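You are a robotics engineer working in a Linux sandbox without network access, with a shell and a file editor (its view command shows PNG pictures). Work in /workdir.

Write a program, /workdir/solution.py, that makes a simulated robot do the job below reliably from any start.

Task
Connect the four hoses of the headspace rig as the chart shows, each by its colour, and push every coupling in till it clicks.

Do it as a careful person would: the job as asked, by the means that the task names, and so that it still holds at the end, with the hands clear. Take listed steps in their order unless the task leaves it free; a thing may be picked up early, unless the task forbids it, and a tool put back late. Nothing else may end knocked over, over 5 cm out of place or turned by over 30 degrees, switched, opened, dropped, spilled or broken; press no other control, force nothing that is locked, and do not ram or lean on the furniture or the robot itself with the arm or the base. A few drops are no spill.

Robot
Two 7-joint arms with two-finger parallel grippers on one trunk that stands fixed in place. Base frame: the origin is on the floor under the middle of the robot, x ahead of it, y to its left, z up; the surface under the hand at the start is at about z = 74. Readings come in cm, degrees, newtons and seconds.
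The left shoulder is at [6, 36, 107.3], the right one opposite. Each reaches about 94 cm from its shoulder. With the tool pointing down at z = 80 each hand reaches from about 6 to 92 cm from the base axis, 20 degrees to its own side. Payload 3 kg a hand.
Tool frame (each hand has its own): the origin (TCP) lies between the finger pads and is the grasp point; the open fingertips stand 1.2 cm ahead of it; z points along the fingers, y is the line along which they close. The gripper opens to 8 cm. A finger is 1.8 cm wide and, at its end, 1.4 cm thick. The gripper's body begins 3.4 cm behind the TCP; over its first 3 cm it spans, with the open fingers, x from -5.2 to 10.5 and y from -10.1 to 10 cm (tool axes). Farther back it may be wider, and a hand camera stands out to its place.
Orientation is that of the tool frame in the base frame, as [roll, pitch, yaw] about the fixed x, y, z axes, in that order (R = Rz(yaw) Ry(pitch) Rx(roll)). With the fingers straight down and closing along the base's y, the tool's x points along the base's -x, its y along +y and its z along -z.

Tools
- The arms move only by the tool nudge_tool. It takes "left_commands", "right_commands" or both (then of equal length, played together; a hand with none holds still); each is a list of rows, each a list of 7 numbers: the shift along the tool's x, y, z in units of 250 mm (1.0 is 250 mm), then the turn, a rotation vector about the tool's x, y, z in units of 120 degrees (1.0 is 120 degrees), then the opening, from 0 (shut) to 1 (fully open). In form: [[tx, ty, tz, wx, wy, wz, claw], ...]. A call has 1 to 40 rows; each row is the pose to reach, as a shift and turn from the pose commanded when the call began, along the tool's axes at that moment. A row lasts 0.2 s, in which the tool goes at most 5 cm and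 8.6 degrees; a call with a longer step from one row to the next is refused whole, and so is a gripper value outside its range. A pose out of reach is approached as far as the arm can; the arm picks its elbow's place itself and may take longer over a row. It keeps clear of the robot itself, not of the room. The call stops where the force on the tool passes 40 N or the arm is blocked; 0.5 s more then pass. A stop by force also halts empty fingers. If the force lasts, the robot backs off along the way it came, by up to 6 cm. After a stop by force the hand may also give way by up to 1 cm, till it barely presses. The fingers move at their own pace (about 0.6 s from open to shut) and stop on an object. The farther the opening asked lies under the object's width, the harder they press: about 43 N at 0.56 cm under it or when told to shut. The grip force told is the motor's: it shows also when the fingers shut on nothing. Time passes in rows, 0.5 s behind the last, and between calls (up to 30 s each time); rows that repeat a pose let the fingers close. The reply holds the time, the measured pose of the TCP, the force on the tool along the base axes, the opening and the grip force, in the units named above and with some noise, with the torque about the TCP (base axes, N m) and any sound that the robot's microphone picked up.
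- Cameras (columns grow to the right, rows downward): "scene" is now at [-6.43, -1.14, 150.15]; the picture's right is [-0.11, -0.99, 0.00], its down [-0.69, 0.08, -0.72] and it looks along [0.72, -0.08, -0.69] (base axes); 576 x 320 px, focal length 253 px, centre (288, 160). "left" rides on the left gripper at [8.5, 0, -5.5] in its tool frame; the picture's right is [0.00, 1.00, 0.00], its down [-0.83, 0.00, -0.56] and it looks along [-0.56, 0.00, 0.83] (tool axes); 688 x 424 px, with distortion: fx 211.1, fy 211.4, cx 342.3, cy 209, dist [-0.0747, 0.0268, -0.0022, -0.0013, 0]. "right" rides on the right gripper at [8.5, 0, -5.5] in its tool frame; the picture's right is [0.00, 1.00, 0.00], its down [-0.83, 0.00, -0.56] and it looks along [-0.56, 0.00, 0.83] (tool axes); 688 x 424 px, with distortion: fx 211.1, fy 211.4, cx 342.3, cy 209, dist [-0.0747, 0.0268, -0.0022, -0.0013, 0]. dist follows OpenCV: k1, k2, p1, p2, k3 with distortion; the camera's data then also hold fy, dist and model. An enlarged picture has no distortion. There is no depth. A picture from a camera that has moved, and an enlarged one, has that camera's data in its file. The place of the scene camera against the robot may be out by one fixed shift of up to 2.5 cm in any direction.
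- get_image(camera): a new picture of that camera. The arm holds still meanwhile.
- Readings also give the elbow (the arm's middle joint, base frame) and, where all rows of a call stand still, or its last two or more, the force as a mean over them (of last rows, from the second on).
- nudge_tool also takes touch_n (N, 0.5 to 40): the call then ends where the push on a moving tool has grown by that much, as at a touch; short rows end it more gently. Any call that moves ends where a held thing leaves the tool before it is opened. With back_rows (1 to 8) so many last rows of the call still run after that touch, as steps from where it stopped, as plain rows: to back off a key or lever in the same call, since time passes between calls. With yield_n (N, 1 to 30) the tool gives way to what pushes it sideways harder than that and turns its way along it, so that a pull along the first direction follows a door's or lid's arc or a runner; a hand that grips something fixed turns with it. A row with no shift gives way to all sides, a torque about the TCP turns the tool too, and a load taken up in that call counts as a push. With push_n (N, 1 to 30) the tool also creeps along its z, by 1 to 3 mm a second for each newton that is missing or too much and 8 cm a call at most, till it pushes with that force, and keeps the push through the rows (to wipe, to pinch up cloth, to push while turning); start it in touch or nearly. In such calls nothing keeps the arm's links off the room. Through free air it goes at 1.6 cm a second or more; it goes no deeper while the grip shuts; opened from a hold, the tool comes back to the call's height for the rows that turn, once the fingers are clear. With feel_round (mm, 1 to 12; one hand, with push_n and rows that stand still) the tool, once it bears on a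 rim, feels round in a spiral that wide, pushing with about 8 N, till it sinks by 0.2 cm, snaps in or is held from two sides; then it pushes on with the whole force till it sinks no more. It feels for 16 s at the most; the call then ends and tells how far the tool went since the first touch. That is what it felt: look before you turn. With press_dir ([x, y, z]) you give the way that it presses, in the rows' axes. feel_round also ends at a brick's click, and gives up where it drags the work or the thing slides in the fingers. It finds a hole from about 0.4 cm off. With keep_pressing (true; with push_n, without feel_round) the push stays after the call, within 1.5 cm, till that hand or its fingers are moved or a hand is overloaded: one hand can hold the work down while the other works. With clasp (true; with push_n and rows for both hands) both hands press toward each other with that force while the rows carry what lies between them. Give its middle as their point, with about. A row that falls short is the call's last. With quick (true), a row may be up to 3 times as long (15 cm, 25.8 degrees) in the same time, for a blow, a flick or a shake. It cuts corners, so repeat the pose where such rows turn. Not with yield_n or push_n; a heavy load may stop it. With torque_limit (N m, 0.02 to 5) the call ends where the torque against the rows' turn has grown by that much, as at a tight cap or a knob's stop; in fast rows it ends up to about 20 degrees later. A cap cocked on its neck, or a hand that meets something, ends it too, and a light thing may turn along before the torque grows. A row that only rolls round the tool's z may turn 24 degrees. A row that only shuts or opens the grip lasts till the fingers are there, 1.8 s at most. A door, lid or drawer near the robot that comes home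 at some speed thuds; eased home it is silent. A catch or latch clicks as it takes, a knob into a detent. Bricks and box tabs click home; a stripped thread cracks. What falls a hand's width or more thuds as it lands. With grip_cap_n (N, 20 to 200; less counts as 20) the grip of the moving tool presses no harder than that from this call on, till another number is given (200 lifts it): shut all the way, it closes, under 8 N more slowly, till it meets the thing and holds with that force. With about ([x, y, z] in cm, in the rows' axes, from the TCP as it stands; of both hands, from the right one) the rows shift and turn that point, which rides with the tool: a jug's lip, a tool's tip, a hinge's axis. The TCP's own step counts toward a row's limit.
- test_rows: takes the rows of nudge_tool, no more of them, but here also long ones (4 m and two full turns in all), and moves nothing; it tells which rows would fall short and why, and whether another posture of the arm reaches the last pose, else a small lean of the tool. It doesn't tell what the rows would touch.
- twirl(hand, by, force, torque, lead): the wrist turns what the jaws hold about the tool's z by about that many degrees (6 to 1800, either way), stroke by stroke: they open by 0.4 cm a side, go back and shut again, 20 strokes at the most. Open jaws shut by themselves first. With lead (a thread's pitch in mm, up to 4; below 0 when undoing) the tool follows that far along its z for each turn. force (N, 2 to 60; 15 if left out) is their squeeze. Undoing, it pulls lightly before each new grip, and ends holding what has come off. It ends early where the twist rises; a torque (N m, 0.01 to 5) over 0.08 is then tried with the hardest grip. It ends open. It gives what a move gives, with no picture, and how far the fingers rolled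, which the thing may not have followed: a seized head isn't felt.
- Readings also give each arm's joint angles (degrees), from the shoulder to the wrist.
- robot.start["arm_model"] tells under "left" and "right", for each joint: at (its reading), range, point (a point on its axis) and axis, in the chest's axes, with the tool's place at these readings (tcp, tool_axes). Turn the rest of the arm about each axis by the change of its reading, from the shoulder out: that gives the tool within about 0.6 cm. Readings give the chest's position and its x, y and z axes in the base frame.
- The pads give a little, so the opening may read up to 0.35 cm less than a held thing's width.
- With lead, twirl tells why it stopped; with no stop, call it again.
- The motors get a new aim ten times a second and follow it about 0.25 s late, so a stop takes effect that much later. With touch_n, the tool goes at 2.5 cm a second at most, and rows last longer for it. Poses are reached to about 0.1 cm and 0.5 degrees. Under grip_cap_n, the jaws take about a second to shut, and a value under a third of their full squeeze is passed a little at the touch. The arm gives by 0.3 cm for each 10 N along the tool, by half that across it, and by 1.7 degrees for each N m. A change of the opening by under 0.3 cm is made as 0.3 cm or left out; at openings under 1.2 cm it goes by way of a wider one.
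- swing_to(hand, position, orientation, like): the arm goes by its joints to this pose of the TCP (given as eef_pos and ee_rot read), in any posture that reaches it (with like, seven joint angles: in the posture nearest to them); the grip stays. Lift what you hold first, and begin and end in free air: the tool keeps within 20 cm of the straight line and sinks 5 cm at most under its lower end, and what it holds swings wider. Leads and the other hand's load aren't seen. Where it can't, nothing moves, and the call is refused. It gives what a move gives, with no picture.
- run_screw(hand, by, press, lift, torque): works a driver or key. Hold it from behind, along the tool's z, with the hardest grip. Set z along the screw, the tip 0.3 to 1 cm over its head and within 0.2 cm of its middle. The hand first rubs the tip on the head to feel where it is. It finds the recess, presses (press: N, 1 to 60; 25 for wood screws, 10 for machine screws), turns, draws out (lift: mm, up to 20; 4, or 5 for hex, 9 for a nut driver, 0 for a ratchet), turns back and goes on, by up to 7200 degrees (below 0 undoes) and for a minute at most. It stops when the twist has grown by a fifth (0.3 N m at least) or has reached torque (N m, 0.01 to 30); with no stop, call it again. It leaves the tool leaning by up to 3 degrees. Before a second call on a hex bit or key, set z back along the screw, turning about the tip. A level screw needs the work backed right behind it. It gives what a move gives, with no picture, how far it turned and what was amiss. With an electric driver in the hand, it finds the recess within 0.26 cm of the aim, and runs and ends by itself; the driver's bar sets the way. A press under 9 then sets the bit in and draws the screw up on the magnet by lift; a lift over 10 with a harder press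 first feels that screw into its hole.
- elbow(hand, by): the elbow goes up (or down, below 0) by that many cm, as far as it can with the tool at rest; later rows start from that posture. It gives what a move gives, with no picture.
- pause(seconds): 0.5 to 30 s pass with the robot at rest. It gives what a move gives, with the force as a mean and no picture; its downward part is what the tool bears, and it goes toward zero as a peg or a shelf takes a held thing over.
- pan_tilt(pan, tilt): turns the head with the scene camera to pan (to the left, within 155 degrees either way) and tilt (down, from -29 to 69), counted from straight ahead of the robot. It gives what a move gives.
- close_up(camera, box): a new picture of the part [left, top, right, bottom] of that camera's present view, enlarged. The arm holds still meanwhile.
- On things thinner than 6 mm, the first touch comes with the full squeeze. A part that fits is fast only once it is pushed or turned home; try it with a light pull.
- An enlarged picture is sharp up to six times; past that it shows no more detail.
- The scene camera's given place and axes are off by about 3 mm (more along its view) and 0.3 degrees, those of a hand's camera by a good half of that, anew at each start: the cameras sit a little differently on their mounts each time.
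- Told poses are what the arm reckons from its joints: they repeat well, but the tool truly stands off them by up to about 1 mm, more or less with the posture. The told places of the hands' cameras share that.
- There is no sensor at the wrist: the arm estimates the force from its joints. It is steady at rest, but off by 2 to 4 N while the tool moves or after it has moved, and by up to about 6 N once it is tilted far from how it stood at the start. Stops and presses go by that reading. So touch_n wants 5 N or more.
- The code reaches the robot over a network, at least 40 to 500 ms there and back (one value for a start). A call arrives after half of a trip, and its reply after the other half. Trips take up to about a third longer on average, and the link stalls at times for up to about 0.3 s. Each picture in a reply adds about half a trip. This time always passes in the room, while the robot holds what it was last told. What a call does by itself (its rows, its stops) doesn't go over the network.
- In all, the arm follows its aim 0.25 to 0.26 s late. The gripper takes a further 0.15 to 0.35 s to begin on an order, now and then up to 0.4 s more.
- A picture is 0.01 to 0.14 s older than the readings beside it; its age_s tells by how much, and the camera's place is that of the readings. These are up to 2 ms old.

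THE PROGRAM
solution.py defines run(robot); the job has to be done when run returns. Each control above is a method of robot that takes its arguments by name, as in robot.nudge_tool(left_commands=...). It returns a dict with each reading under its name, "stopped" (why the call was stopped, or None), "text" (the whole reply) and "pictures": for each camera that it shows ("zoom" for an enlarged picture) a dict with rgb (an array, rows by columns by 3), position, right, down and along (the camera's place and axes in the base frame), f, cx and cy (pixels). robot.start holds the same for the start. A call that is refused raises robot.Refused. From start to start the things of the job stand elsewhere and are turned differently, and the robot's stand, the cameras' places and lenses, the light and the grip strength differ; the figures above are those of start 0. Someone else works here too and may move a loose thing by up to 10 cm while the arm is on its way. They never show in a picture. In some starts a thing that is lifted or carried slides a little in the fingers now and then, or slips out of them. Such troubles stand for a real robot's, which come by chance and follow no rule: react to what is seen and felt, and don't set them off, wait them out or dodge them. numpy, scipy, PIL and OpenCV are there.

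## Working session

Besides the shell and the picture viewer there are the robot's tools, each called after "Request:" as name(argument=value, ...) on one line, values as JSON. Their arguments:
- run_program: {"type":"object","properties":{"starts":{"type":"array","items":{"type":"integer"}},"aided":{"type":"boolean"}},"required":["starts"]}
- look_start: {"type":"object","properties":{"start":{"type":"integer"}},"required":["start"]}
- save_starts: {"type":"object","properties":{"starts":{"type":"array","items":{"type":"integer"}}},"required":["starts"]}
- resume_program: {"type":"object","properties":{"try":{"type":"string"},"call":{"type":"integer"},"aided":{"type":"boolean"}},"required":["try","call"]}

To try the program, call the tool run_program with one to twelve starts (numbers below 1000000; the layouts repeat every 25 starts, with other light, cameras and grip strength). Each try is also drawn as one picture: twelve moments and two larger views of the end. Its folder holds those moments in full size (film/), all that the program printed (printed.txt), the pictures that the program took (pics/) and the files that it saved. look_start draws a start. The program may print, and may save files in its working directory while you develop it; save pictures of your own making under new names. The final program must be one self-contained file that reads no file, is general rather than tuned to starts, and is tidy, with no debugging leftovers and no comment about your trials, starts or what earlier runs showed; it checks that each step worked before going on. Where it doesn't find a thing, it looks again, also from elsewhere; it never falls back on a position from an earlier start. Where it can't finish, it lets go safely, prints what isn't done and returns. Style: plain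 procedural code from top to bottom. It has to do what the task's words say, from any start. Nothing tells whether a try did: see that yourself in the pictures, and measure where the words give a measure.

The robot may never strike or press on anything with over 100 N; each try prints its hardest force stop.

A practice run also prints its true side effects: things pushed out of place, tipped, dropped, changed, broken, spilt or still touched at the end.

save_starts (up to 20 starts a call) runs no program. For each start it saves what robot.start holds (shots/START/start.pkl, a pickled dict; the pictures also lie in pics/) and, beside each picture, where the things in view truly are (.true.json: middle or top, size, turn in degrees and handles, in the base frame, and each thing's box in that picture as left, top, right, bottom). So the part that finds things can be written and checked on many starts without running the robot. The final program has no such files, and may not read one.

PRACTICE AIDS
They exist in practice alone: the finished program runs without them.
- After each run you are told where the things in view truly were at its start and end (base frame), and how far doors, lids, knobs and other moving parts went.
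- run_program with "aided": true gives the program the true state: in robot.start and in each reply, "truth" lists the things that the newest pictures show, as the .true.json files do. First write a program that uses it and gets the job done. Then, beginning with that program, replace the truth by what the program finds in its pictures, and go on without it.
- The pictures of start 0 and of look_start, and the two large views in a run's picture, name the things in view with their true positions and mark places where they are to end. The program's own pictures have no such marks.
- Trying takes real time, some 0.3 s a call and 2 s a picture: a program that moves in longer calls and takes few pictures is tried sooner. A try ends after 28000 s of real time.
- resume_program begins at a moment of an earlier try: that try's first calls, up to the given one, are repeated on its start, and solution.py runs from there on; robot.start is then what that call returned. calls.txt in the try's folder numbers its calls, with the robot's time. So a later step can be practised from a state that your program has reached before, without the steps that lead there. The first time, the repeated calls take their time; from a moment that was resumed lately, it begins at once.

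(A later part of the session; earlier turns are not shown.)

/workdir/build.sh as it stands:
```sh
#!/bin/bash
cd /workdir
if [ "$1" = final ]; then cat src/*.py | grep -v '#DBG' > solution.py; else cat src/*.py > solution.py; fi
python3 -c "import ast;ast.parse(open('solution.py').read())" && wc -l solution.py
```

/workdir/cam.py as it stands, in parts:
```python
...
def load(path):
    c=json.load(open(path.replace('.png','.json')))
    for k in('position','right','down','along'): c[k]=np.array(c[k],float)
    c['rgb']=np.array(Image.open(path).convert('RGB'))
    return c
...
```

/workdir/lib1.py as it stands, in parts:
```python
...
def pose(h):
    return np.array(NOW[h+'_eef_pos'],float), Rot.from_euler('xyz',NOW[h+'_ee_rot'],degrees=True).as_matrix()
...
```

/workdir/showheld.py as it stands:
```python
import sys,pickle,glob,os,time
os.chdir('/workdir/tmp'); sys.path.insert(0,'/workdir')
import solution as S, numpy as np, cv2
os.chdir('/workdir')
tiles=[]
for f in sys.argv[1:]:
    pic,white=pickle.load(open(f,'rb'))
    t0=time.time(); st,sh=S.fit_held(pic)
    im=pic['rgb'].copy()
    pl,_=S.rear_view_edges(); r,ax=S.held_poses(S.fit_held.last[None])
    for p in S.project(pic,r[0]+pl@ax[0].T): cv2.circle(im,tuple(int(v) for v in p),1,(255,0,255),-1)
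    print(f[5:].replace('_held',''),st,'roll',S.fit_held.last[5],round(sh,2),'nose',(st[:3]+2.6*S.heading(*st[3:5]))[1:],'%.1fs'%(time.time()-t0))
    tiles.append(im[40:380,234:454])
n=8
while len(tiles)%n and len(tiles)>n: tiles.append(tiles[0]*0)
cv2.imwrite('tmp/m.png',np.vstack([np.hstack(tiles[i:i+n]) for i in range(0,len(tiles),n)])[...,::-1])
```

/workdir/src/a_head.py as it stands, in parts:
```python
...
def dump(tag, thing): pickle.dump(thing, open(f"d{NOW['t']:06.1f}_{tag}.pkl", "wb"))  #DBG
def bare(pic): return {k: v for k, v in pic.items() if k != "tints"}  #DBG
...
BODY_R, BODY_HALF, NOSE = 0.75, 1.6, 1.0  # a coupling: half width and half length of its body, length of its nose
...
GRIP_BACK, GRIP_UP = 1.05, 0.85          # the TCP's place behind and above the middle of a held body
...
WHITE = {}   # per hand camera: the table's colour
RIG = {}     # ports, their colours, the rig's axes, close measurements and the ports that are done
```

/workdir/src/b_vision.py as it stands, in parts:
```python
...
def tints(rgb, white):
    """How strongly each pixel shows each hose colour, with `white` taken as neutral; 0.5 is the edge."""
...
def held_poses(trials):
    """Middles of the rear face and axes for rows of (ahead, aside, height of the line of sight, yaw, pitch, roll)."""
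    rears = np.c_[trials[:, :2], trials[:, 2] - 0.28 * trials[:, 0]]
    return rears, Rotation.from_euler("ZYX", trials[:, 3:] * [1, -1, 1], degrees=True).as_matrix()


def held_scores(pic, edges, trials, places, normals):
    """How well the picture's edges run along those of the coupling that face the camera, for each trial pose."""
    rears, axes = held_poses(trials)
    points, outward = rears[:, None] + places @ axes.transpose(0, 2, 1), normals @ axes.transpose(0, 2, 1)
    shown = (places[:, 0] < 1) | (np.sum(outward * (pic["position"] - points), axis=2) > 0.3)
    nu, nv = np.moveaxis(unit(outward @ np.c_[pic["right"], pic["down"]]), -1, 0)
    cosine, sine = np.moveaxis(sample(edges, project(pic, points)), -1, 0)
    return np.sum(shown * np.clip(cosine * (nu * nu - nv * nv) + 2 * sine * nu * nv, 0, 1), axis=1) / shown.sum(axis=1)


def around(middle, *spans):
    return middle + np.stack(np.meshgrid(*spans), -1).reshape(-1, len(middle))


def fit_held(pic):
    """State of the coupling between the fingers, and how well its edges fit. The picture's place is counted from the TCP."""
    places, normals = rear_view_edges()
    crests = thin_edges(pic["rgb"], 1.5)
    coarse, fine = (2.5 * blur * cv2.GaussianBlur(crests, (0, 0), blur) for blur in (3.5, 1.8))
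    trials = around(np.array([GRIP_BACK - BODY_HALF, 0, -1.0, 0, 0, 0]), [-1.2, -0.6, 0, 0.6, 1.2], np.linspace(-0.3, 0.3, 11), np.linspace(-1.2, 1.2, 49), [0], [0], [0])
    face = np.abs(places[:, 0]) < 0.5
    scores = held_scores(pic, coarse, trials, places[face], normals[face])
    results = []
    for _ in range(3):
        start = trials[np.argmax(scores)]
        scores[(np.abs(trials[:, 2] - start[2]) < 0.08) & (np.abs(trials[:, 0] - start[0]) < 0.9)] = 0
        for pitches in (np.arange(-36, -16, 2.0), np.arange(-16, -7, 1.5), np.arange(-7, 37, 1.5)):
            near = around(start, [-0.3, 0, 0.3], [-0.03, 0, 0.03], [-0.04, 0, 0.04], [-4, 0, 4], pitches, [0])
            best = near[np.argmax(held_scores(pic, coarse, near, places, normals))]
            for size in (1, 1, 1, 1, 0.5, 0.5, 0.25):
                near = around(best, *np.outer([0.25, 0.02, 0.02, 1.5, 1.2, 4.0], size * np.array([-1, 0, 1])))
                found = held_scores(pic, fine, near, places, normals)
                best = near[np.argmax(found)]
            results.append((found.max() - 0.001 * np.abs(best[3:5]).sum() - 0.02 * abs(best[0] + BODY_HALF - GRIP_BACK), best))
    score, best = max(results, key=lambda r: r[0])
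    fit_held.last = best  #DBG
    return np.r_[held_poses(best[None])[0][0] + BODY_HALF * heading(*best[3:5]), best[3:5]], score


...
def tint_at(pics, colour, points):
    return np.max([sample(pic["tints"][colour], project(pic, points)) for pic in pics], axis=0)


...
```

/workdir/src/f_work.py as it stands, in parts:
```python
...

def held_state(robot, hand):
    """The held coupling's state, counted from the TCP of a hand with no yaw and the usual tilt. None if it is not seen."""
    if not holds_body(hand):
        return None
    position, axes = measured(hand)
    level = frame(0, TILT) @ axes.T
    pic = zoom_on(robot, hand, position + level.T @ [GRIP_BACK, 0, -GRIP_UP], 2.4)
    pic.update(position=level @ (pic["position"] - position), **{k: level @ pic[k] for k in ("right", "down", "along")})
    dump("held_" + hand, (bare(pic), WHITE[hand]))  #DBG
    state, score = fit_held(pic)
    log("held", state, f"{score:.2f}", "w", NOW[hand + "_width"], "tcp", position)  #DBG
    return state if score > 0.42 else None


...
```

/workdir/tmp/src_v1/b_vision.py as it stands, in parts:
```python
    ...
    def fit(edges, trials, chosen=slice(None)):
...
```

```bash
cd /workdir && python3 - <<'EOF'
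import re
p='src/b_vision.py'; s=open(p).read()
s=s.replace('''def fit_held(pic):
    """State of the coupling between the fingers, and how well its edges fit. The picture's place is counted from the TCP."""''','''def top_shown(pic, colour, trial):
    """Share of the body's top that shows its colour in a trial pose."""
    rears, axes = held_poses(trial[None])
    top = around(np.array([2.0, 0, 0.7]), np.linspace(-0.8, 0.8, 9), np.linspace(-0.25, 0.25, 5), [0])
    return (tint_at([pic], colour, (rears + top @ axes[0].T)[None]) > 0.2).mean()


def fit_held(pic, colour):
    """State of the coupling between the fingers, and how well its edges fit. The picture's place is counted from the TCP."""''')
s=s.replace('''results.append((found.max() - 0.001 * np.abs(best[3:5]).sum() - 0.02 * abs(best[0] + BODY_HALF - GRIP_BACK), best))''','''doubt = 0.001 * np.abs(best[3:5]).sum() + 0.02 * abs(best[0] + BODY_HALF - GRIP_BACK) + 0.15 * (1 - top_shown(pic, colour, best))
            results.append((found.max() - doubt, best))
            fit_held.all = results  #DBG''')
open(p,'w').write(s)
p='src/f_work.py'; s=open(p).read()
s=s.replace('def held_state(robot, hand):','def held_state(robot, hand, colour):').replace('fit_held(pic)','fit_held(pic, colour)').replace('held_state(robot, hand)\n','held_state(robot, hand, RIG["colours"][port])\n').replace('score > 0.42','score > 0.3')
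s=s.replace('dump("held_" + hand, (bare(pic), WHITE[hand]))','dump("held_" + hand, (bare(pic), WHITE[hand], colour))')
open(p,'w').write(s)
s=open('showheld.py').read()
s=s.replace("pic,white=pickle.load(open(f,'rb'))","d=pickle.load(open(f,'rb')); pic,white=d[:2]; pic['tints']=S.tints(pic['rgb'],white); colour=d[2] if len(d)>2 else max(S.COLOURS,key=lambda c:pic['tints'][c][150:300,300:390].sum())")
s=s.replace("S.fit_held(pic)","S.fit_held(pic,colour)").replace("round(sh,2),","round(sh,2),colour,'top %.2f'%S.top_shown(pic,colour,S.fit_held.last),")
open('showheld.py','w').write(s)
EOF
./build.sh; python3 showheld.py runs/010_start2/*held*.pkl runs/010_start0/*held*.pkl | cut -c1-170
```

```text
1183 solution.py
010_start2/d0066.3_right.pkl [ 1.07 -0.09 -0.92 -0.75  1.1 ] roll -2.0 0.67 blue top 0.98 nose [-0.12 -0.87] 1.3s
010_start2/d0128.0_right.pkl [ 0.54 -0.06 -0.68 -1.12 -5.2 ] roll 2.0 0.61 blue top 1.00 nose [-0.11 -0.92] 1.0s
010_start2/d0182.7_right.pkl [ 0.99 -0.05 -0.85 -0.38  0.8 ] roll 0.0 0.69 red top 1.00 nose [-0.06 -0.81] 1.0s
010_start2/d0237.5_right.pkl [ 0.85 -0.   -0.81 -0.38  0.5 ] roll 0.0 0.69 red top 1.00 nose [-0.02 -0.79] 1.1s
010_start2/d0300.7_right.pkl [ 1.1  -0.1  -0.82 -1.12  0.8 ] roll 0.0 0.67 yellow top 1.00 nose [-0.15 -0.78] 0.9s
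010_start2/d0354.7_right.pkl [ 1.05 -0.08 -0.87 -0.38  0.5 ] roll 2.0 0.69 yellow top 1.00 nose [-0.1  -0.84] 1.0s
010_start2/d0403.2_left.pkl [ 1.17  0.01 -0.88  0.    1.1 ] roll 0.0 0.52 green top 0.31 nose [ 0.01 -0.83] 1.0s
010_start2/d0512.5_right.pkl [ 1.33 -0.06 -0.5   0.75 -8.2 ] roll -4.0 0.39 green top 1.00 nose [-0.03 -0.87] 1.0s
010_start2/d0525.8_right.pkl [ 1.33 -0.02 -0.53  1.5  -8.2 ] roll -8.0 0.4 green top 1.00 nose [ 0.04 -0.9 ] 1.0s
010_start2/d0618.4_right.pkl [ 1.87 -0.02 -0.56  1.5  -8.2 ] roll 3.0 0.42 green top 1.00 nose [ 0.05 -0.93] 1.0s
010_start2/d0628.9_right.pkl [ 1.87 -0.01 -0.55  1.12 -7.9 ] roll 2.0 0.42 green top 1.00 nose [ 0.04 -0.9 ] 1.0s
010_start0/d0056.0_left.pkl [ 1.16  0.06 -0.97  0.    0.5 ] roll -3.0 0.64 blue top 1.00 nose [ 0.06 -0.95] 1.0s
010_start0/d0102.2_left.pkl [ 1.2   0.09 -1.23  0.38 -1.  ] roll -1.0 0.67 blue top 1.00 nose [ 0.1  -1.28] 1.1s
010_start0/d0156.4_right.pkl [ 1.29 -0.07 -0.82  0.    1.4 ] roll 0.0 0.66 yellow top 1.00 nose [-0.07 -0.76] 1.0s
010_start0/d0203.2_right.pkl [ 1.11 -0.08 -0.92 -0.38  1.1 ] roll -2.0 0.63 yellow top 1.00 nose [-0.1  -0.87] 1.0s
010_start0/d0243.5_left.pkl [ 1.14  0.07 -0.96  0.    0.8 ] roll 1.0 0.56 green top 0.51 nose [ 0.07 -0.92] 1.0s
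010_start0/d0289.1_right.pkl [ 0.81 -0.07 -0.72  0.25 -7.3 ] roll -1.0 0.52 green top 1.00 nose [-0.06 -1.05] 1.0s
010_start0/d0338.0_right.pkl [ 1.17 -0.07 -0.84 -0.38  0.8 ] roll 0.0 0.69 red top 1.00 nose [-0.08 -0.81] 1.0s
010_start0/d0381.5_right.pkl [ 1.12 -0.09 -0.85  0.38  1.1 ] roll -1.0 0.7 red top 1.00 nose [-0.07 -0.8 ] 1.1s
```

View /workdir/tmp/m.png

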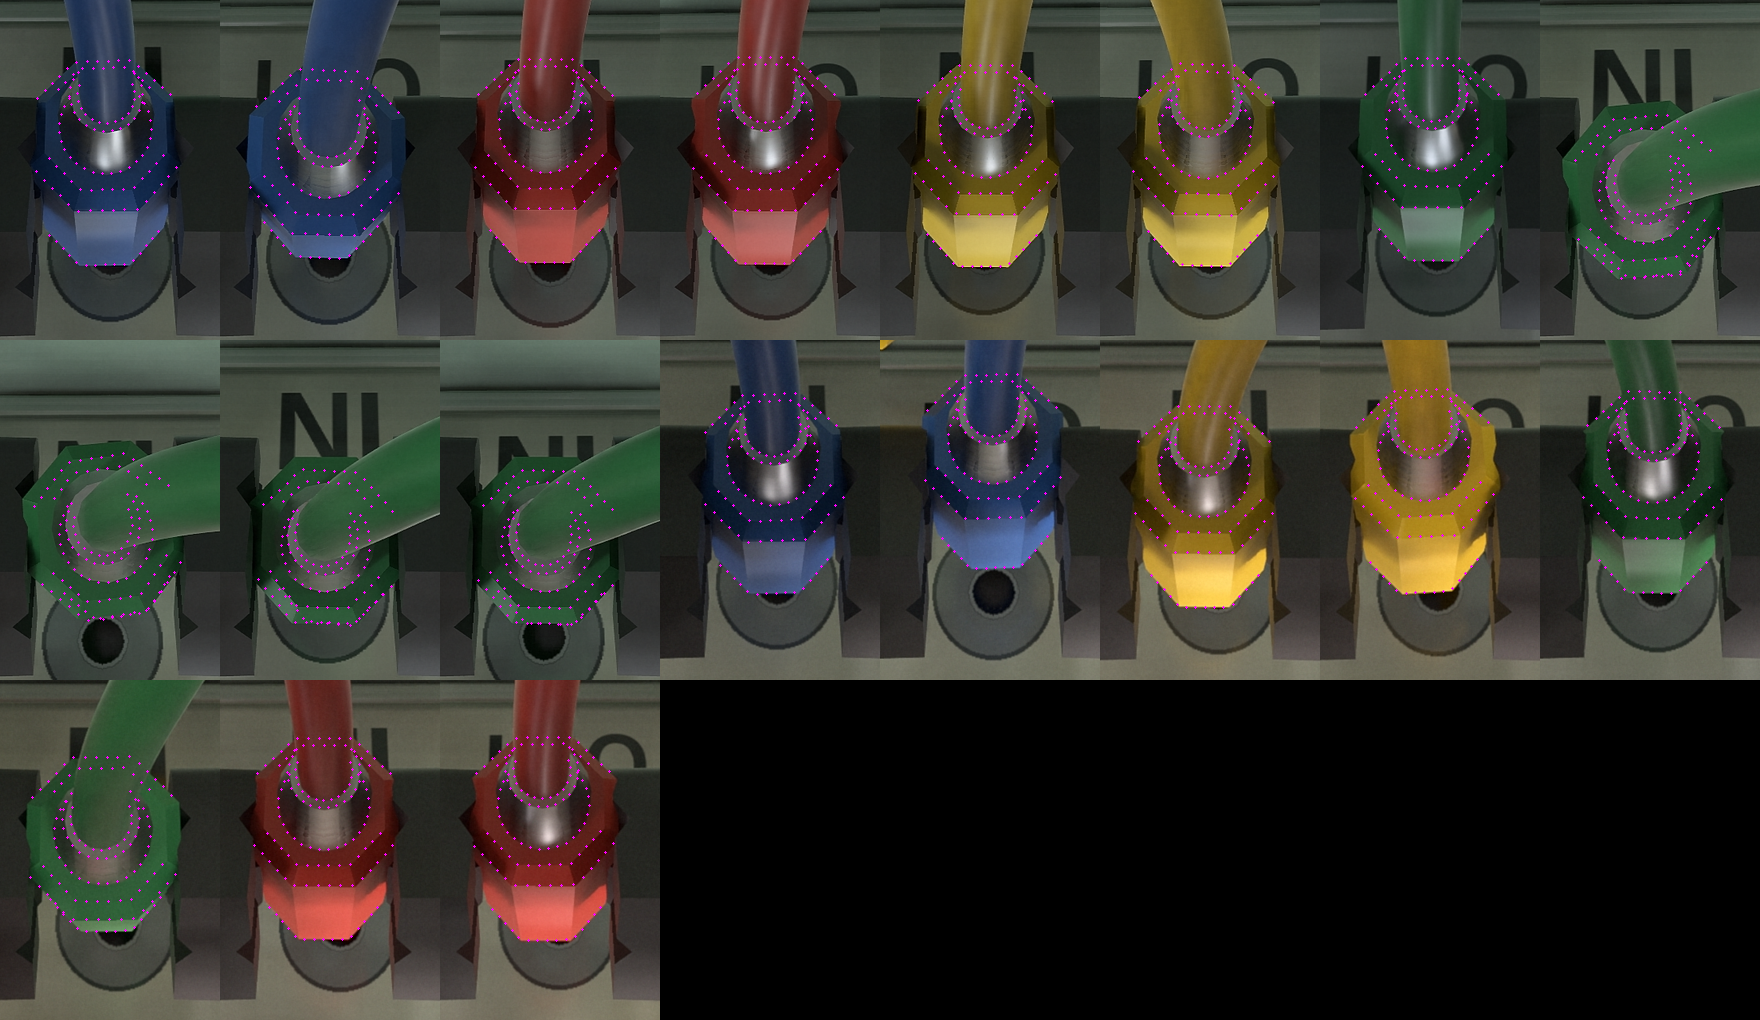

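```bash
cd /workdir && python3 - <<'EOF'
p='src/b_vision.py'; s=open(p).read()
s=s.replace("return np.sum(shown * np.clip(cosine * (nu * nu - nv * nv) + 2 * sine * nu * nv, 0, 1), axis=1) / shown.sum(axis=1)","return np.where(shown, np.clip(cosine * (nu * nu - nv * nv) + 2 * sine * nu * nv, 0, 1), 0.65).mean(axis=1)")
s=s.replace("(rears + top @ axes[0].T)[None]) > 0.2).mean()","(rears + top @ axes[0].T)[None]) > 0.02).mean()")
open(p,'w').write(s)
EOF
./build.sh; python3 showheld.py runs/010_start2/d0[4-6]*held*.pkl runs/010_start0/d02[48]*held*.pkl  runs/010_start2/d0128*held*.pkl| cut -c1-170; cp tmp/m.png tmp/m2.png; python3 showheld.py runs/010_start3/*held*.pkl runs/010_start12/*held*.pkl | cut -c1-170
```

```text
1183 solution.py
010_start2/d0403.2_left.pkl [ 1.17  0.01 -0.88  0.    1.1 ] roll 0.0 0.54 green top 0.40 nose [ 0.01 -0.83] 1.0s
010_start2/d0512.5_right.pkl [ 1.33 -0.06 -0.5   0.75 -8.2 ] roll -4.0 0.42 green top 1.00 nose [-0.03 -0.87] 0.9s
010_start2/d0525.8_right.pkl [ 1.33 -0.02 -0.53  1.5  -8.2 ] roll -8.0 0.43 green top 1.00 nose [ 0.04 -0.9 ] 1.2s
010_start2/d0618.4_right.pkl [ 1.87 -0.02 -0.56  1.5  -8.2 ] roll 3.0 0.44 green top 1.00 nose [ 0.05 -0.93] 1.0s
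010_start2/d0628.9_right.pkl [ 1.87 -0.01 -0.55  1.12 -7.9 ] roll 2.0 0.44 green top 1.00 nose [ 0.04 -0.9 ] 1.0s
010_start0/d0243.5_left.pkl [ 1.14  0.07 -0.96  0.    0.8 ] roll 1.0 0.59 green top 0.73 nose [ 0.07 -0.92] 1.0s
010_start0/d0289.1_right.pkl [ 0.84 -0.06 -0.73  0.38 -7.3 ] roll -1.0 0.53 green top 1.00 nose [-0.05 -1.06] 1.0s
010_start2/d0128.0_right.pkl [ 0.54 -0.06 -0.68 -1.12 -5.2 ] roll 2.0 0.61 blue top 1.00 nose [-0.11 -0.92] 0.9s
010_start3/d0049.1_right.pkl [ 1.19 -0.11 -0.93 -0.38  1.1 ] roll 0.0 0.7 red top 1.00 nose [-0.13 -0.88] 1.0s
010_start3/d0102.7_right.pkl [ 1.12 -0.16 -0.96  0.    0.8 ] roll -1.0 0.67 red top 1.00 nose [-0.16 -0.93] 0.9s
010_start3/d0166.0_right.pkl [ 1.26 -0.11 -0.88  0.38 -0.1 ] roll 0.0 0.69 yellow top 1.00 nose [-0.09 -0.88] 1.0s
010_start3/d0219.4_right.pkl [ 1.46 -0.08 -0.79  0.38 -3.1 ] roll -1.0 0.67 yellow top 1.00 nose [-0.07 -0.93] 1.0s
010_start3/d0275.1_left.pkl [ 0.94  0.08 -0.67  0.    0.8 ] roll -1.0 0.67 green top 1.00 nose [ 0.08 -0.64] 1.1s
010_start3/d0325.8_left.pkl [ 0.81  0.1  -0.73  0.38  1.4 ] roll 0.0 0.49 green top 0.13 nose [ 0.12 -0.66] 1.1s
010_start3/d0393.2_left.pkl [ 1.32  0.03 -0.68 -1.12  0.8 ] roll -1.0 0.64 blue top 1.00 nose [-0.02 -0.64] 1.1s
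010_start3/d0445.9_left.pkl [ 1.01  0.04 -0.88  0.    0.5 ] roll 0.0 0.67 blue top 1.00 nose [ 0.04 -0.85] 1.1s
010_start12/d0053.0_left.pkl [ 1.15 -0.13 -1.01  0.    1.1 ] roll 0.0 0.66 blue top 1.00 nose [-0.13 -0.96] 1.2s
010_start12/d0105.6_right.pkl [ 1.16 -0.09 -0.9  -0.75 -0.1 ] roll -1.0 0.66 blue top 1.00 nose [-0.12 -0.9 ] 1.1s
010_start12/d0156.5_right.pkl [ 1.22 -0.11 -0.95 -0.38  0.5 ] roll 3.0 0.68 red top 1.00 nose [-0.13 -0.92] 1.1s
010_start12/d0203.8_right.pkl [ 1.11 -0.14 -0.98 -0.75  1.1 ] roll 1.0 0.7 red top 1.00 nose [-0.17 -0.93] 1.1s
010_start12/d0266.0_right.pkl [ 1.2  -0.11 -1.03 -0.12  0.8 ] roll 1.0 0.66 yellow top 1.00 nose [-0.11 -0.99] 1.1s
010_start12/d0325.1_right.pkl [ 1.31 -0.09 -1.22  0.75  0.5 ] roll 7.0 0.7 yellow top 1.00 nose [-0.06 -1.2 ] 1.2s
010_start12/d0376.9_right.pkl [ 1.23 -0.11 -0.87  0.38 -3.4 ] roll 0.0 0.63 green top 1.00 nose [-0.1  -1.03] 1.1s
010_start12/d0427.6_left.pkl [ 1.16 -0.05 -0.89  0.75  0.8 ] roll -1.0 0.57 green top 0.64 nose [-0.02 -0.85] 1.1s
```

View /workdir/tmp/m2.png

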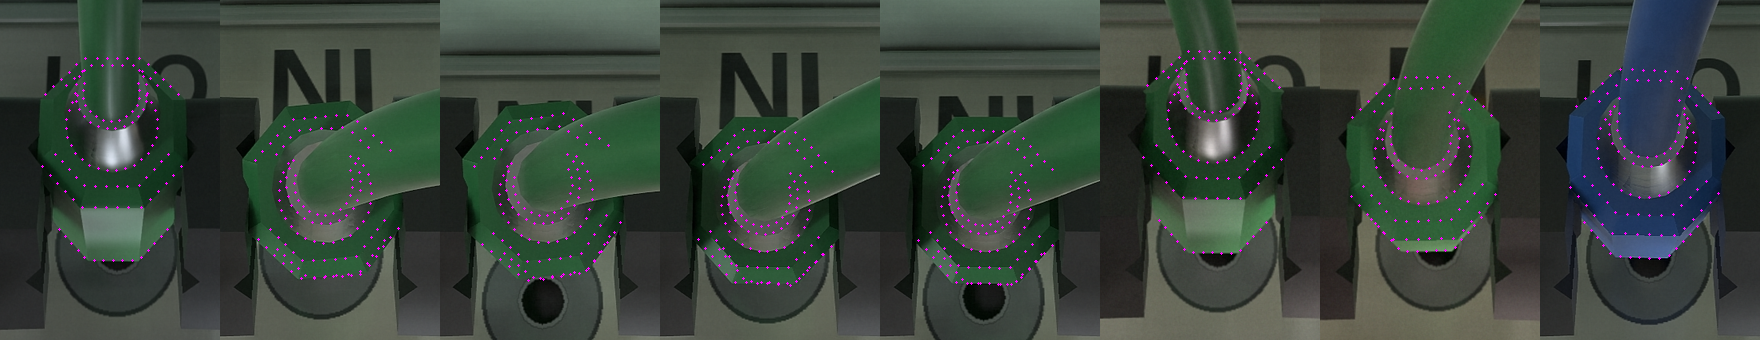

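```bash
cd /workdir && python3 - <<'EOF'
p='src/b_vision.py'; s=open(p).read()
a=s.index('def top_shown'); b=s.index('def fit_held')
s=s[:a]+'''def front_shown(pic, colour, trial):
    """How surely the front of the body shows its colour in a trial pose; a highlight may hide a part of it."""
    rears, axes = held_poses(trial[None])
    top = around(np.array([2.2, 0, 0.55]), np.linspace(-0.4, 0.4, 5), np.linspace(-0.5, 0.5, 11), [0])
    return min(1.0, 4 * (tint_at([pic], colour, (rears + top @ axes[0].T)[None]) > 0.1).mean())


'''+s[b:]
s=s.replace('top_shown(pic','front_shown(pic').replace("            fit_held.all = results  #DBG\n","")
open(p,'w').write(s)
s=open('showheld.py').read().replace('top_shown','front_shown'); open('showheld.py','w').write(s)
EOF
./build.sh; python3 showheld.py runs/010_start2/d0[4-6]*held*.pkl runs/010_start0/d02[48]*held*.pkl  runs/010_start3/d0325*held*.pkl| cut -c1-170; rm -rf runs/007_* runs/00[2-6]_*
```

```text
1182 solution.py
010_start2/d0403.2_left.pkl [ 1.17  0.01 -0.88  0.    1.1 ] roll 0.0 0.63 green top 1.00 nose [ 0.01 -0.83] 1.0s
010_start2/d0512.5_right.pkl [ 1.33 -0.06 -0.5   0.75 -8.2 ] roll -4.0 0.42 green top 1.00 nose [-0.03 -0.87] 1.3s
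010_start2/d0525.8_right.pkl [  0.43  -0.09  -0.64  -0.75 -17.4 ] roll -6.0 0.44 green top 0.87 nose [-0.13 -1.41] 1.2s
010_start2/d0618.4_right.pkl [ 1.87 -0.02 -0.56  1.5  -8.2 ] roll 3.0 0.44 green top 1.00 nose [ 0.05 -0.93] 1.4s
010_start2/d0628.9_right.pkl [ 1.87 -0.01 -0.55  1.12 -7.9 ] roll 2.0 0.44 green top 1.00 nose [ 0.04 -0.9 ] 1.0s
010_start0/d0243.5_left.pkl [ 1.14  0.07 -0.96  0.    0.8 ] roll 1.0 0.63 green top 1.00 nose [ 0.07 -0.92] 1.4s
010_start0/d0289.1_right.pkl [ 0.84 -0.06 -0.73  0.38 -7.3 ] roll -1.0 0.53 green top 1.00 nose [-0.05 -1.06] 1.2s
010_start3/d0325.8_left.pkl [ 0.81  0.1  -0.73  0.38  1.4 ] roll 0.0 0.62 green top 1.00 nose [ 0.12 -0.66] 1.3s
```

Request:
run_program(starts=[1,4,5,6,7,8,9,10,11,27], aided=true)

```text
start 1: the program ran to its end; ended at 442 s after 299 calls; force stops 0; side effects: none; picture: runs/014_start1/film.png
truly, at the start (base frame, cm): blue hose middle [52.4, -5.2, 74.4]; blue hose coupling middle [65.1, -7.3, 74.7], turned -122.0 degrees; blue hose coupling middle [59.8, -15.8, 74.7], turned -122.0 degrees; green hose middle [55.7, 29.4, 74.4]; green hose coupling middle [68.3, 31.9, 74.7], turned -102.0 degrees; green hose coupling middle [66.3, 22.1, 74.7], turned -102.0 degrees; yellow hose middle [57.3, 14.9, 74.4]; yellow hose coupling middle [70.1, 13.3, 74.7], turned -120.0 degrees; yellow hose coupling middle [65.1, 4.7, 74.7], turned -120.0 degrees; red hose middle [54.9, -38.0, 74.4]; red hose coupling middle [63.8, -28.6, 74.7], turned -66.0 degrees; red hose coupling middle [67.8, -37.8, 74.7], turned -66.0 degrees
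truly, at the end (base frame, cm): blue hose middle [63.8, 14.5, 76.0]; blue hose coupling middle [74.4, 25.2, 78.2], turned -88.0 degrees; blue hose coupling middle [74.4, 10.0, 78.2], turned -90.0 degrees; green hose middle [64.2, 10.4, 76.4]; green hose coupling middle [74.4, 19.7, 78.2], turned -91.0 degrees; green hose coupling middle [74.4, -1.7, 78.2], turned -90.0 degrees; yellow hose middle [63.5, -18.0, 76.5]; yellow hose coupling middle [74.4, -7.3, 78.2], turned -89.0 degrees; yellow hose coupling middle [74.3, -28.7, 78.2], turned -91.0 degrees; red hose middle [62.9, -26.7, 76.1]; red hose coupling middle [74.3, -19.0, 78.2], turned -89.0 degrees; red hose coupling middle [74.3, -34.3, 78.2], turned -90.0 degrees; leather sleeve middle [55.0, -57.5, 75.8], turned -90.0 degrees; gold shoulder plate middle [52.0, -65.5, 74.6], turned -90.0 degrees; square flacon middle [65.0, -56.5, 78.5], turned -90.0 degrees; blue neck insert middle [61.0, -65.5, 74.7], turned -90.0 degrees
All four hoses are connected; every coupling clicked in and bore a light pull.
failures [0, 0, 0, 1, 0, 0, 0, 0]

start 4: the program ran to its end; ended at 681 s after 357 calls; force stops 0; side effects: none; picture: runs/014_start4/film.png
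truly, at the start (base frame, cm): blue hose middle [57.7, -4.4, 74.4]; blue hose coupling middle [69.9, -1.2, 74.7], turned -101.0 degrees; blue hose coupling middle [69.0, -11.2, 74.7], turned -99.0 degrees; green hose middle [49.7, 11.3, 74.4]; green hose coupling middle [59.6, 19.6, 74.7], turned -73.0 degrees; green hose coupling middle [62.5, 10.0, 74.7], turned -73.0 degrees; yellow hose middle [53.4, -5.2, 74.5]; yellow hose coupling middle [66.5, -8.4, 74.7], turned -121.0 degrees; yellow hose coupling middle [61.1, -13.1, 74.7], turned -108.0 degrees; red hose middle [56.3, -40.2, 74.4]; red hose coupling middle [64.1, -30.0, 74.7], turned -60.0 degrees; red hose coupling middle [69.1, -38.7, 74.7], turned -60.0 degrees
truly, at the end (base frame, cm): blue hose middle [63.1, 13.3, 76.1]; blue hose coupling middle [74.4, 20.3, 78.1], turned -90.0 degrees; blue hose coupling middle [74.4, 5.0, 78.2], turned -90.0 degrees; green hose middle [65.3, 3.4, 77.0]; green hose coupling middle [74.4, -6.7, 78.2], turned -91.0 degrees; green hose coupling middle [74.4, 14.7, 78.2], turned -89.0 degrees; yellow hose middle [63.5, -22.9, 76.5]; yellow hose coupling middle [74.3, -12.3, 78.2], turned -90.0 degrees; yellow hose coupling middle [74.4, -33.7, 78.2], turned -91.0 degrees; red hose middle [62.9, -31.5, 76.2]; red hose coupling middle [74.4, -24.0, 78.2], turned -90.0 degrees; red hose coupling middle [74.2, -39.3, 78.2], turned -90.0 degrees; leather sleeve middle [55.0, -62.5, 75.8], turned -90.0 degrees; square flacon middle [65.0, -61.5, 78.5], turned -90.0 degrees; gold shoulder plate middle [52.0, -70.5, 74.6], turned -90.0 degrees; blue neck insert middle [61.0, -70.5, 74.7], turned -90.0 degrees
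All four hoses are connected; every coupling clicked in and bore a light pull.
failures [0, 0, 3, 0, 0, 0, 0, 0]

start 5: the program ran to its end; ended at 479 s after 299 calls; force stops 0; side effects: none; picture: runs/014_start5/film.png
truly, at the start (base frame, cm): blue hose middle [51.7, -2.7, 74.4]; blue hose coupling middle [63.4, 2.6, 74.7], turned -88.0 degrees; blue hose coupling middle [63.6, -7.4, 74.7], turned -88.0 degrees; green hose middle [55.0, 23.0, 74.4]; green hose coupling middle [67.3, 26.8, 74.7], turned -96.0 degrees; green hose coupling middle [66.2, 16.8, 74.7], turned -96.0 degrees; yellow hose middle [58.7, 2.1, 74.5]; yellow hose coupling middle [70.0, 8.3, 74.7], turned -85.0 degrees; yellow hose coupling middle [70.9, -1.7, 74.7], turned -85.0 degrees; red hose middle [50.5, -31.7, 74.4]; red hose coupling middle [61.7, -25.4, 74.7], turned -83.0 degrees; red hose coupling middle [62.9, -35.3, 74.7], turned -83.0 degrees; square flacon middle [65.0, -56.5, 78.5], turned -90.0 degrees
truly, at the end (base frame, cm): blue hose middle [62.9, 17.7, 76.1]; blue hose coupling middle [74.4, 25.3, 78.2], turned -90.0 degrees; blue hose coupling middle [74.3, 10.0, 78.1], turned -91.0 degrees; green hose middle [63.6, 9.0, 76.1]; green hose coupling middle [74.4, 19.7, 78.2], turned -91.0 degrees; green hose coupling middle [74.4, -1.7, 78.2], turned -91.0 degrees; yellow hose middle [63.5, -18.0, 76.3]; yellow hose coupling middle [74.4, -7.3, 78.2], turned -90.0 degrees; yellow hose coupling middle [74.4, -28.7, 78.2], turned -91.0 degrees; red hose middle [62.9, -26.6, 76.1]; red hose coupling middle [74.4, -19.0, 78.2], turned -90.0 degrees; red hose coupling middle [74.4, -34.3, 78.2], turned -91.0 degrees; leather sleeve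 middle [55.0, -57.5, 75.8], turned -90.0 degrees; gold shoulder plate middle [52.0, -65.5, 74.6], turned -90.0 degrees; square flacon middle [65.0, -56.5, 78.5], turned -90.0 degrees; blue neck insert middle [61.0, -65.5, 74.7], turned -90.0 degrees
All four hoses are connected; every coupling clicked in and bore a light pull.
failures [0, 0, 0, 1, 0, 0, 0, 0]

start 6: the program ran to its end; ended at 518 s after 302 calls; force stops 0; side effects: none; picture: runs/014_start6/film.png
truly, at the start (base frame, cm): blue hose middle [57.3, -22.4, 74.4]; blue hose coupling middle [69.5, -18.2, 74.7], turned -93.0 degrees; blue hose coupling middle [68.9, -28.2, 74.7], turned -93.0 degrees; green hose middle [48.7, 12.9, 74.4]; green hose coupling middle [61.2, 15.9, 74.7], turned -99.0 degrees; green hose coupling middle [59.6, 6.0, 74.7], turned -99.0 degrees; yellow hose middle [53.4, -8.4, 74.4]; yellow hose coupling middle [63.5, -0.4, 74.7], turned -74.0 degrees; yellow hose coupling middle [66.2, -10.0, 74.7], turned -74.0 degrees; red hose middle [52.3, -48.1, 74.4]; red hose coupling middle [61.6, -39.2, 74.7], turned -69.0 degrees; red hose coupling middle [65.2, -48.5, 74.7], turned -69.0 degrees
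truly, at the end (base frame, cm): blue hose middle [65.3, 2.3, 76.7]; blue hose coupling middle [74.3, 15.2, 78.2], turned -87.0 degrees; blue hose coupling middle [74.3, -0.1, 78.2], turned -87.0 degrees; green hose middle [63.7, -0.2, 76.2]; green hose coupling middle [74.3, 9.7, 78.2], turned -90.0 degrees; green hose coupling middle [74.3, -11.7, 78.2], turned -90.0 degrees; yellow hose middle [63.5, -27.9, 76.5]; yellow hose coupling middle [74.4, -17.3, 78.2], turned -90.0 degrees; yellow hose coupling middle [74.3, -38.7, 78.2], turned -91.0 degrees; red hose middle [62.9, -36.5, 76.1]; red hose coupling middle [74.3, -29.0, 78.2], turned -90.0 degrees; red hose coupling middle [74.3, -44.3, 78.2], turned -91.0 degrees; leather sleeve middle [55.0, -67.5, 75.8], turned -90.0 degrees; square flacon middle [65.0, -66.5, 78.5], turned -90.0 degrees; gold shoulder plate middle [52.0, -75.5, 74.6], turned -90.0 degrees; blue neck insert middle [61.0, -75.5, 74.7], turned -90.0 degrees
All four hoses are connected; every coupling clicked in and bore a light pull.
failures [0, 0, 0, 1, 0, 0, 0, 0]

start 7: the program ran to its end; ended at 499 s after 279 calls; force stops 0; side effects: none; picture: runs/014_start7/film.png
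truly, at the start (base frame, cm): blue hose middle [50.7, -14.0, 74.4]; blue hose coupling middle [62.4, -8.7, 74.7], turned -89.0 degrees; blue hose coupling middle [62.6, -18.7, 74.7], turned -89.0 degrees; green hose middle [51.4, 15.5, 74.5]; green hose coupling middle [58.8, 26.1, 74.7], turned -58.0 degrees; green hose coupling middle [64.1, 17.6, 74.8], turned -59.0 degrees; yellow hose middle [55.4, 8.0, 74.5]; yellow hose coupling middle [68.3, 7.7, 74.7], turned -114.0 degrees; yellow hose coupling middle [64.1, -1.4, 74.7], turned -115.0 degrees; red hose middle [49.6, -27.2, 74.4]; red hose coupling middle [62.4, -28.1, 74.7], turned -116.0 degrees; red hose coupling middle [58.0, -37.0, 74.7], turned -116.0 degrees
truly, at the end (base frame, cm): blue hose middle [62.9, 17.5, 76.0]; blue hose coupling middle [74.3, 25.2, 78.1], turned -88.0 degrees; blue hose coupling middle [74.3, 10.0, 78.1], turned -90.0 degrees; green hose middle [63.5, 9.1, 76.5]; green hose coupling middle [74.4, 19.7, 78.2], turned -89.0 degrees; green hose coupling middle [74.4, -1.7, 78.2], turned -91.0 degrees; yellow hose middle [63.5, -17.8, 76.5]; yellow hose coupling middle [74.4, -7.3, 78.2], turned -90.0 degrees; yellow hose coupling middle [74.4, -28.7, 78.2], turned -91.0 degrees; red hose middle [62.9, -26.5, 76.1]; red hose coupling middle [74.4, -19.0, 78.1], turned -90.0 degrees; red hose coupling middle [74.4, -34.3, 78.2], turned -91.0 degrees; leather sleeve middle [55.0, -57.5, 75.8], turned -90.0 degrees; gold shoulder plate middle [52.0, -65.5, 74.6], turned -90.0 degrees; square flacon middle [65.0, -56.5, 78.5], turned -90.0 degrees; blue neck insert middle [61.0, -65.5, 74.7], turned -90.0 degrees
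All four hoses are connected; every coupling clicked in and bore a light pull.
failures [0, 0, 0, 0, 0, 0, 0, 0]

start 8: the program ran to its end; ended at 528 s after 277 calls; force stops 0; side effects: none; picture: runs/014_start8/film.png
truly, at the start (base frame, cm): blue hose middle [58.4, -16.9, 74.4]; blue hose coupling middle [65.2, -5.9, 74.7], turned -55.0 degrees; blue hose coupling middle [70.9, -14.1, 74.7], turned -54.0 degrees; green hose middle [54.4, 21.5, 74.4]; green hose coupling middle [63.4, 30.7, 74.7], turned -67.0 degrees; green hose coupling middle [67.3, 21.5, 74.7], turned -67.0 degrees; yellow hose middle [54.1, 4.6, 74.4]; yellow hose coupling middle [66.1, 9.3, 74.7], turned -92.0 degrees; yellow hose coupling middle [65.7, -0.7, 74.7], turned -92.0 degrees; red hose middle [56.0, -27.6, 74.5]; red hose coupling middle [68.0, -24.4, 74.8], turned -96.0 degrees; red hose coupling middle [67.7, -31.9, 74.7], turned -89.0 degrees
truly, at the end (base frame, cm): blue hose middle [63.0, 17.4, 76.1]; blue hose coupling middle [74.4, 25.2, 78.2], turned -89.0 degrees; blue hose coupling middle [74.4, 10.0, 78.2], turned -90.0 degrees; green hose middle [63.5, 9.2, 76.4]; green hose coupling middle [74.4, 19.7, 78.2], turned -90.0 degrees; green hose coupling middle [74.3, -1.7, 78.2], turned -91.0 degrees; yellow hose middle [63.5, -17.9, 76.5]; yellow hose coupling middle [74.4, -7.3, 78.2], turned -90.0 degrees; yellow hose coupling middle [74.3, -28.7, 78.2], turned -91.0 degrees; red hose middle [62.9, -26.6, 76.2]; red hose coupling middle [74.4, -19.0, 78.2], turned -90.0 degrees; red hose coupling middle [74.3, -34.3, 78.2], turned -91.0 degrees; leather sleeve middle [55.0, -57.5, 75.8], turned -90.0 degrees; gold shoulder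 plate middle [52.0, -65.5, 74.6], turned -90.0 degrees; square flacon middle [65.0, -56.5, 78.5], turned -90.0 degrees; blue neck insert middle [61.0, -65.5, 74.7], turned -90.0 degrees
All four hoses are connected; every coupling clicked in and bore a light pull.
failures [0, 0, 0, 0, 0, 0, 0, 0]

start 9: the program ran to its end; ended at 442 s after 276 calls; force stops 0; side effects: none; picture: runs/014_start9/film.png
truly, at the start (base frame, cm): blue hose middle [54.2, -2.5, 74.4]; blue hose coupling middle [66.9, -5.0, 74.7], turned -126.0 degrees; blue hose coupling middle [61.3, -12.9, 74.7], turned -119.0 degrees; green hose middle [54.3, 24.3, 74.4]; green hose coupling middle [66.0, 29.7, 74.7], turned -88.0 degrees; green hose coupling middle [66.3, 19.7, 74.7], turned -88.0 degrees; yellow hose middle [52.6, 0.3, 74.5]; yellow hose coupling middle [60.4, 10.1, 74.7], turned -59.0 degrees; yellow hose coupling middle [64.4, 3.9, 74.8], turned -51.0 degrees; red hose middle [53.0, -22.7, 74.4]; red hose coupling middle [65.7, -24.4, 74.7], turned -120.0 degrees; red hose coupling middle [60.7, -33.1, 74.7], turned -120.0 degrees; square flacon middle [65.0, -51.5, 78.5], turned -90.0 degrees; leather sleeve middle [55.0, -52.5, 75.8], turned -90.0 degrees; dip tube pump middle [72.0, -59.5, 79.8], turned -90.0 degrees
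truly, at the end (base frame, cm): blue hose middle [63.0, 22.6, 75.8]; blue hose coupling middle [74.3, 30.3, 78.1], turned -90.0 degrees; blue hose coupling middle [74.2, 15.0, 78.2], turned -91.0 degrees; green hose middle [64.7, 14.2, 77.4]; green hose coupling middle [74.4, 3.3, 78.2], turned -90.0 degrees; green hose coupling middle [74.4, 24.7, 78.2], turned -89.0 degrees; yellow hose middle [63.8, -12.6, 77.5]; yellow hose coupling middle [74.3, -2.3, 78.2], turned -87.0 degrees; yellow hose coupling middle [74.3, -23.7, 78.2], turned 89.0 degrees; red hose middle [62.9, -21.7, 76.2]; red hose coupling middle [74.4, -14.0, 78.2], turned -90.0 degrees; red hose coupling middle [74.3, -29.3, 78.2], turned -90.0 degrees; leather sleeve middle [55.0, -52.5, 75.8], turned -90.0 degrees; gold shoulder plate middle [52.0, -60.5, 74.6], turned -90.0 degrees; square flacon middle [65.0, -51.5, 78.5], turned -90.0 degrees; blue neck insert middle [61.0, -60.5, 74.7], turned -90.0 degrees
All four hoses are connected; every coupling clicked in and bore a light pull.
failures [0, 0, 0, 0, 0, 0, 0, 0]

start 10: the program ran to its end; ended at 561 s after 309 calls; force stops 0; side effects: none; picture: runs/014_start10/film.png
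truly, at the start (base frame, cm): blue hose middle [51.2, -16.3, 74.6]; blue hose coupling middle [62.3, -11.1, 74.8], turned -88.0 degrees; blue hose coupling middle [63.8, -19.6, 74.8], turned -86.0 degrees; green hose middle [51.3, 28.2, 74.4]; green hose coupling middle [64.1, 29.4, 74.7], turned -107.0 degrees; green hose coupling middle [61.1, 19.8, 74.7], turned -107.0 degrees; yellow hose middle [57.1, 9.0, 74.4]; yellow hose coupling middle [69.8, 7.0, 74.7], turned -122.0 degrees; yellow hose coupling middle [64.5, -1.5, 74.7], turned -122.0 degrees; red hose middle [58.1, -17.0, 74.4]; red hose coupling middle [70.6, -19.8, 74.7], turned -126.0 degrees; red hose coupling middle [64.8, -28.0, 74.7], turned -124.0 degrees
truly, at the end (base frame, cm): blue hose middle [65.6, 20.2, 76.9]; blue hose coupling middle [74.4, 25.3, 78.2], turned 92.0 degrees; blue hose coupling middle [74.4, 10.1, 78.2], turned -92.0 degrees; green hose middle [63.5, 9.3, 76.9]; green hose coupling middle [74.4, 19.7, 78.2], turned -89.0 degrees; green hose coupling middle [74.4, -1.7, 78.2], turned -90.0 degrees; yellow hose middle [63.5, -17.9, 76.5]; yellow hose coupling middle [74.4, -7.3, 78.2], turned -90.0 degrees; yellow hose coupling middle [74.3, -28.7, 78.2], turned -91.0 degrees; red hose middle [62.9, -26.6, 76.1]; red hose coupling middle [74.4, -19.0, 78.2], turned -90.0 degrees; red hose coupling middle [74.4, -34.3, 78.2], turned -91.0 degrees; leather sleeve middle [55.0, -57.5, 75.8], turned -90.0 degrees; gold shoulder plate middle [52.0, -65.5, 74.6], turned -90.0 degrees; square flacon middle [65.0, -56.5, 78.5], turned -90.0 degrees; blue neck insert middle [61.0, -65.5, 74.7], turned -90.0 degrees
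All four hoses are connected; every coupling clicked in and bore a light pull.
failures [0, 0, 0, 1, 0, 0, 0, 0]

start 11: the program ran to its end; ended at 470 s after 296 calls; force stops 0; side effects: none; picture: runs/014_start11/film.png
truly, at the start (base frame, cm): blue hose middle [49.3, -4.5, 74.5]; blue hose coupling middle [61.6, -1.1, 74.7], turned -97.0 degrees; blue hose coupling middle [60.4, -11.1, 74.8], turned -98.0 degrees; green hose middle [51.0, 22.0, 74.4]; green hose coupling middle [63.5, 24.9, 74.7], turned -100.0 degrees; green hose coupling middle [61.8, 15.0, 74.7], turned -100.0 degrees; yellow hose middle [58.9, -9.9, 74.4]; yellow hose coupling middle [71.7, -8.2, 74.7], turned -105.0 degrees; yellow hose coupling middle [69.0, -17.9, 74.7], turned -105.0 degrees; red hose middle [50.4, -34.3, 74.4]; red hose coupling middle [63.2, -32.5, 74.7], turned -105.0 degrees; red hose coupling middle [60.6, -42.2, 74.7], turned -105.0 degrees
truly, at the end (base frame, cm): blue hose middle [63.0, 12.0, 76.1]; blue hose coupling middle [74.3, 20.2, 78.2], turned -88.0 degrees; blue hose coupling middle [74.4, 5.0, 78.2], turned -90.0 degrees; green hose middle [63.6, 4.2, 76.4]; green hose coupling middle [74.3, 14.7, 78.2], turned -90.0 degrees; green hose coupling middle [74.4, -6.7, 78.2], turned -91.0 degrees; yellow hose middle [63.5, -22.9, 76.4]; yellow hose coupling middle [74.4, -12.3, 78.2], turned -90.0 degrees; yellow hose coupling middle [74.3, -33.7, 78.2], turned -91.0 degrees; red hose middle [62.9, -31.6, 76.2]; red hose coupling middle [74.4, -24.0, 78.2], turned -90.0 degrees; red hose coupling middle [74.4, -39.3, 78.2], turned -91.0 degrees; leather sleeve middle [55.0, -62.5, 75.8], turned -90.0 degrees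; square flacon middle [65.0, -61.5, 78.5], turned -90.0 degrees; gold shoulder plate middle [52.0, -70.5, 74.6], turned -90.0 degrees; blue neck insert middle [61.0, -70.5, 74.7], turned -90.0 degrees
All four hoses are connected; every coupling clicked in and bore a light pull.
failures [0, 0, 0, 0, 0, 1, 0, 0]

start 27: the program ran to its end; ended at 602 s after 350 calls; force stops 0; side effects: none; picture: runs/014_start27/film.png
truly, at the start (base frame, cm): blue hose middle [52.7, -18.0, 74.4]; blue hose coupling middle [65.4, -19.3, 74.7], turned -119.0 degrees; blue hose coupling middle [60.6, -28.1, 74.7], turned -119.0 degrees; green hose middle [58.3, 14.5, 74.4]; green hose coupling middle [71.0, 16.1, 74.7], turned -105.0 degrees; green hose coupling middle [68.4, 6.5, 74.7], turned -105.0 degrees; yellow hose middle [52.2, -1.0, 74.4]; yellow hose coupling middle [65.0, -1.9, 74.7], turned -117.0 degrees; yellow hose coupling middle [60.5, -10.8, 74.7], turned -117.0 degrees; red hose middle [46.2, -32.8, 74.4]; red hose coupling middle [58.9, -34.7, 74.7], turned -121.0 degrees; red hose coupling middle [53.7, -43.2, 74.7], turned -121.0 degrees
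truly, at the end (base frame, cm): blue hose middle [62.9, 7.6, 76.1]; blue hose coupling middle [74.4, 15.2, 78.1], turned -89.0 degrees; blue hose coupling middle [74.3, 0.0, 78.2], turned -91.0 degrees; green hose middle [64.4, -1.3, 77.4]; green hose coupling middle [74.2, -11.7, 78.1], turned -91.0 degrees; green hose coupling middle [74.3, 9.6, 78.2], turned -88.0 degrees; yellow hose middle [63.5, -27.9, 76.5]; yellow hose coupling middle [74.3, -17.3, 78.2], turned -91.0 degrees; yellow hose coupling middle [74.3, -38.7, 78.2], turned -91.0 degrees; red hose middle [62.9, -36.5, 76.1]; red hose coupling middle [74.3, -29.0, 78.1], turned -90.0 degrees; red hose coupling middle [74.3, -44.3, 78.2], turned -91.0 degrees; leather sleeve middle [55.0, -67.5, 75.8], turned -90.0 degrees; square flacon middle [65.0, -66.5, 78.5], turned -90.0 degrees; gold shoulder plate middle [52.0, -75.5, 74.6], turned -90.0 degrees; blue neck insert middle [61.0, -75.5, 74.7], turned -90.0 degrees
All four hoses are connected; every coupling clicked in and bore a light pull.
failures [0, 0, 0, 1, 0, 0, 1, 1]
```

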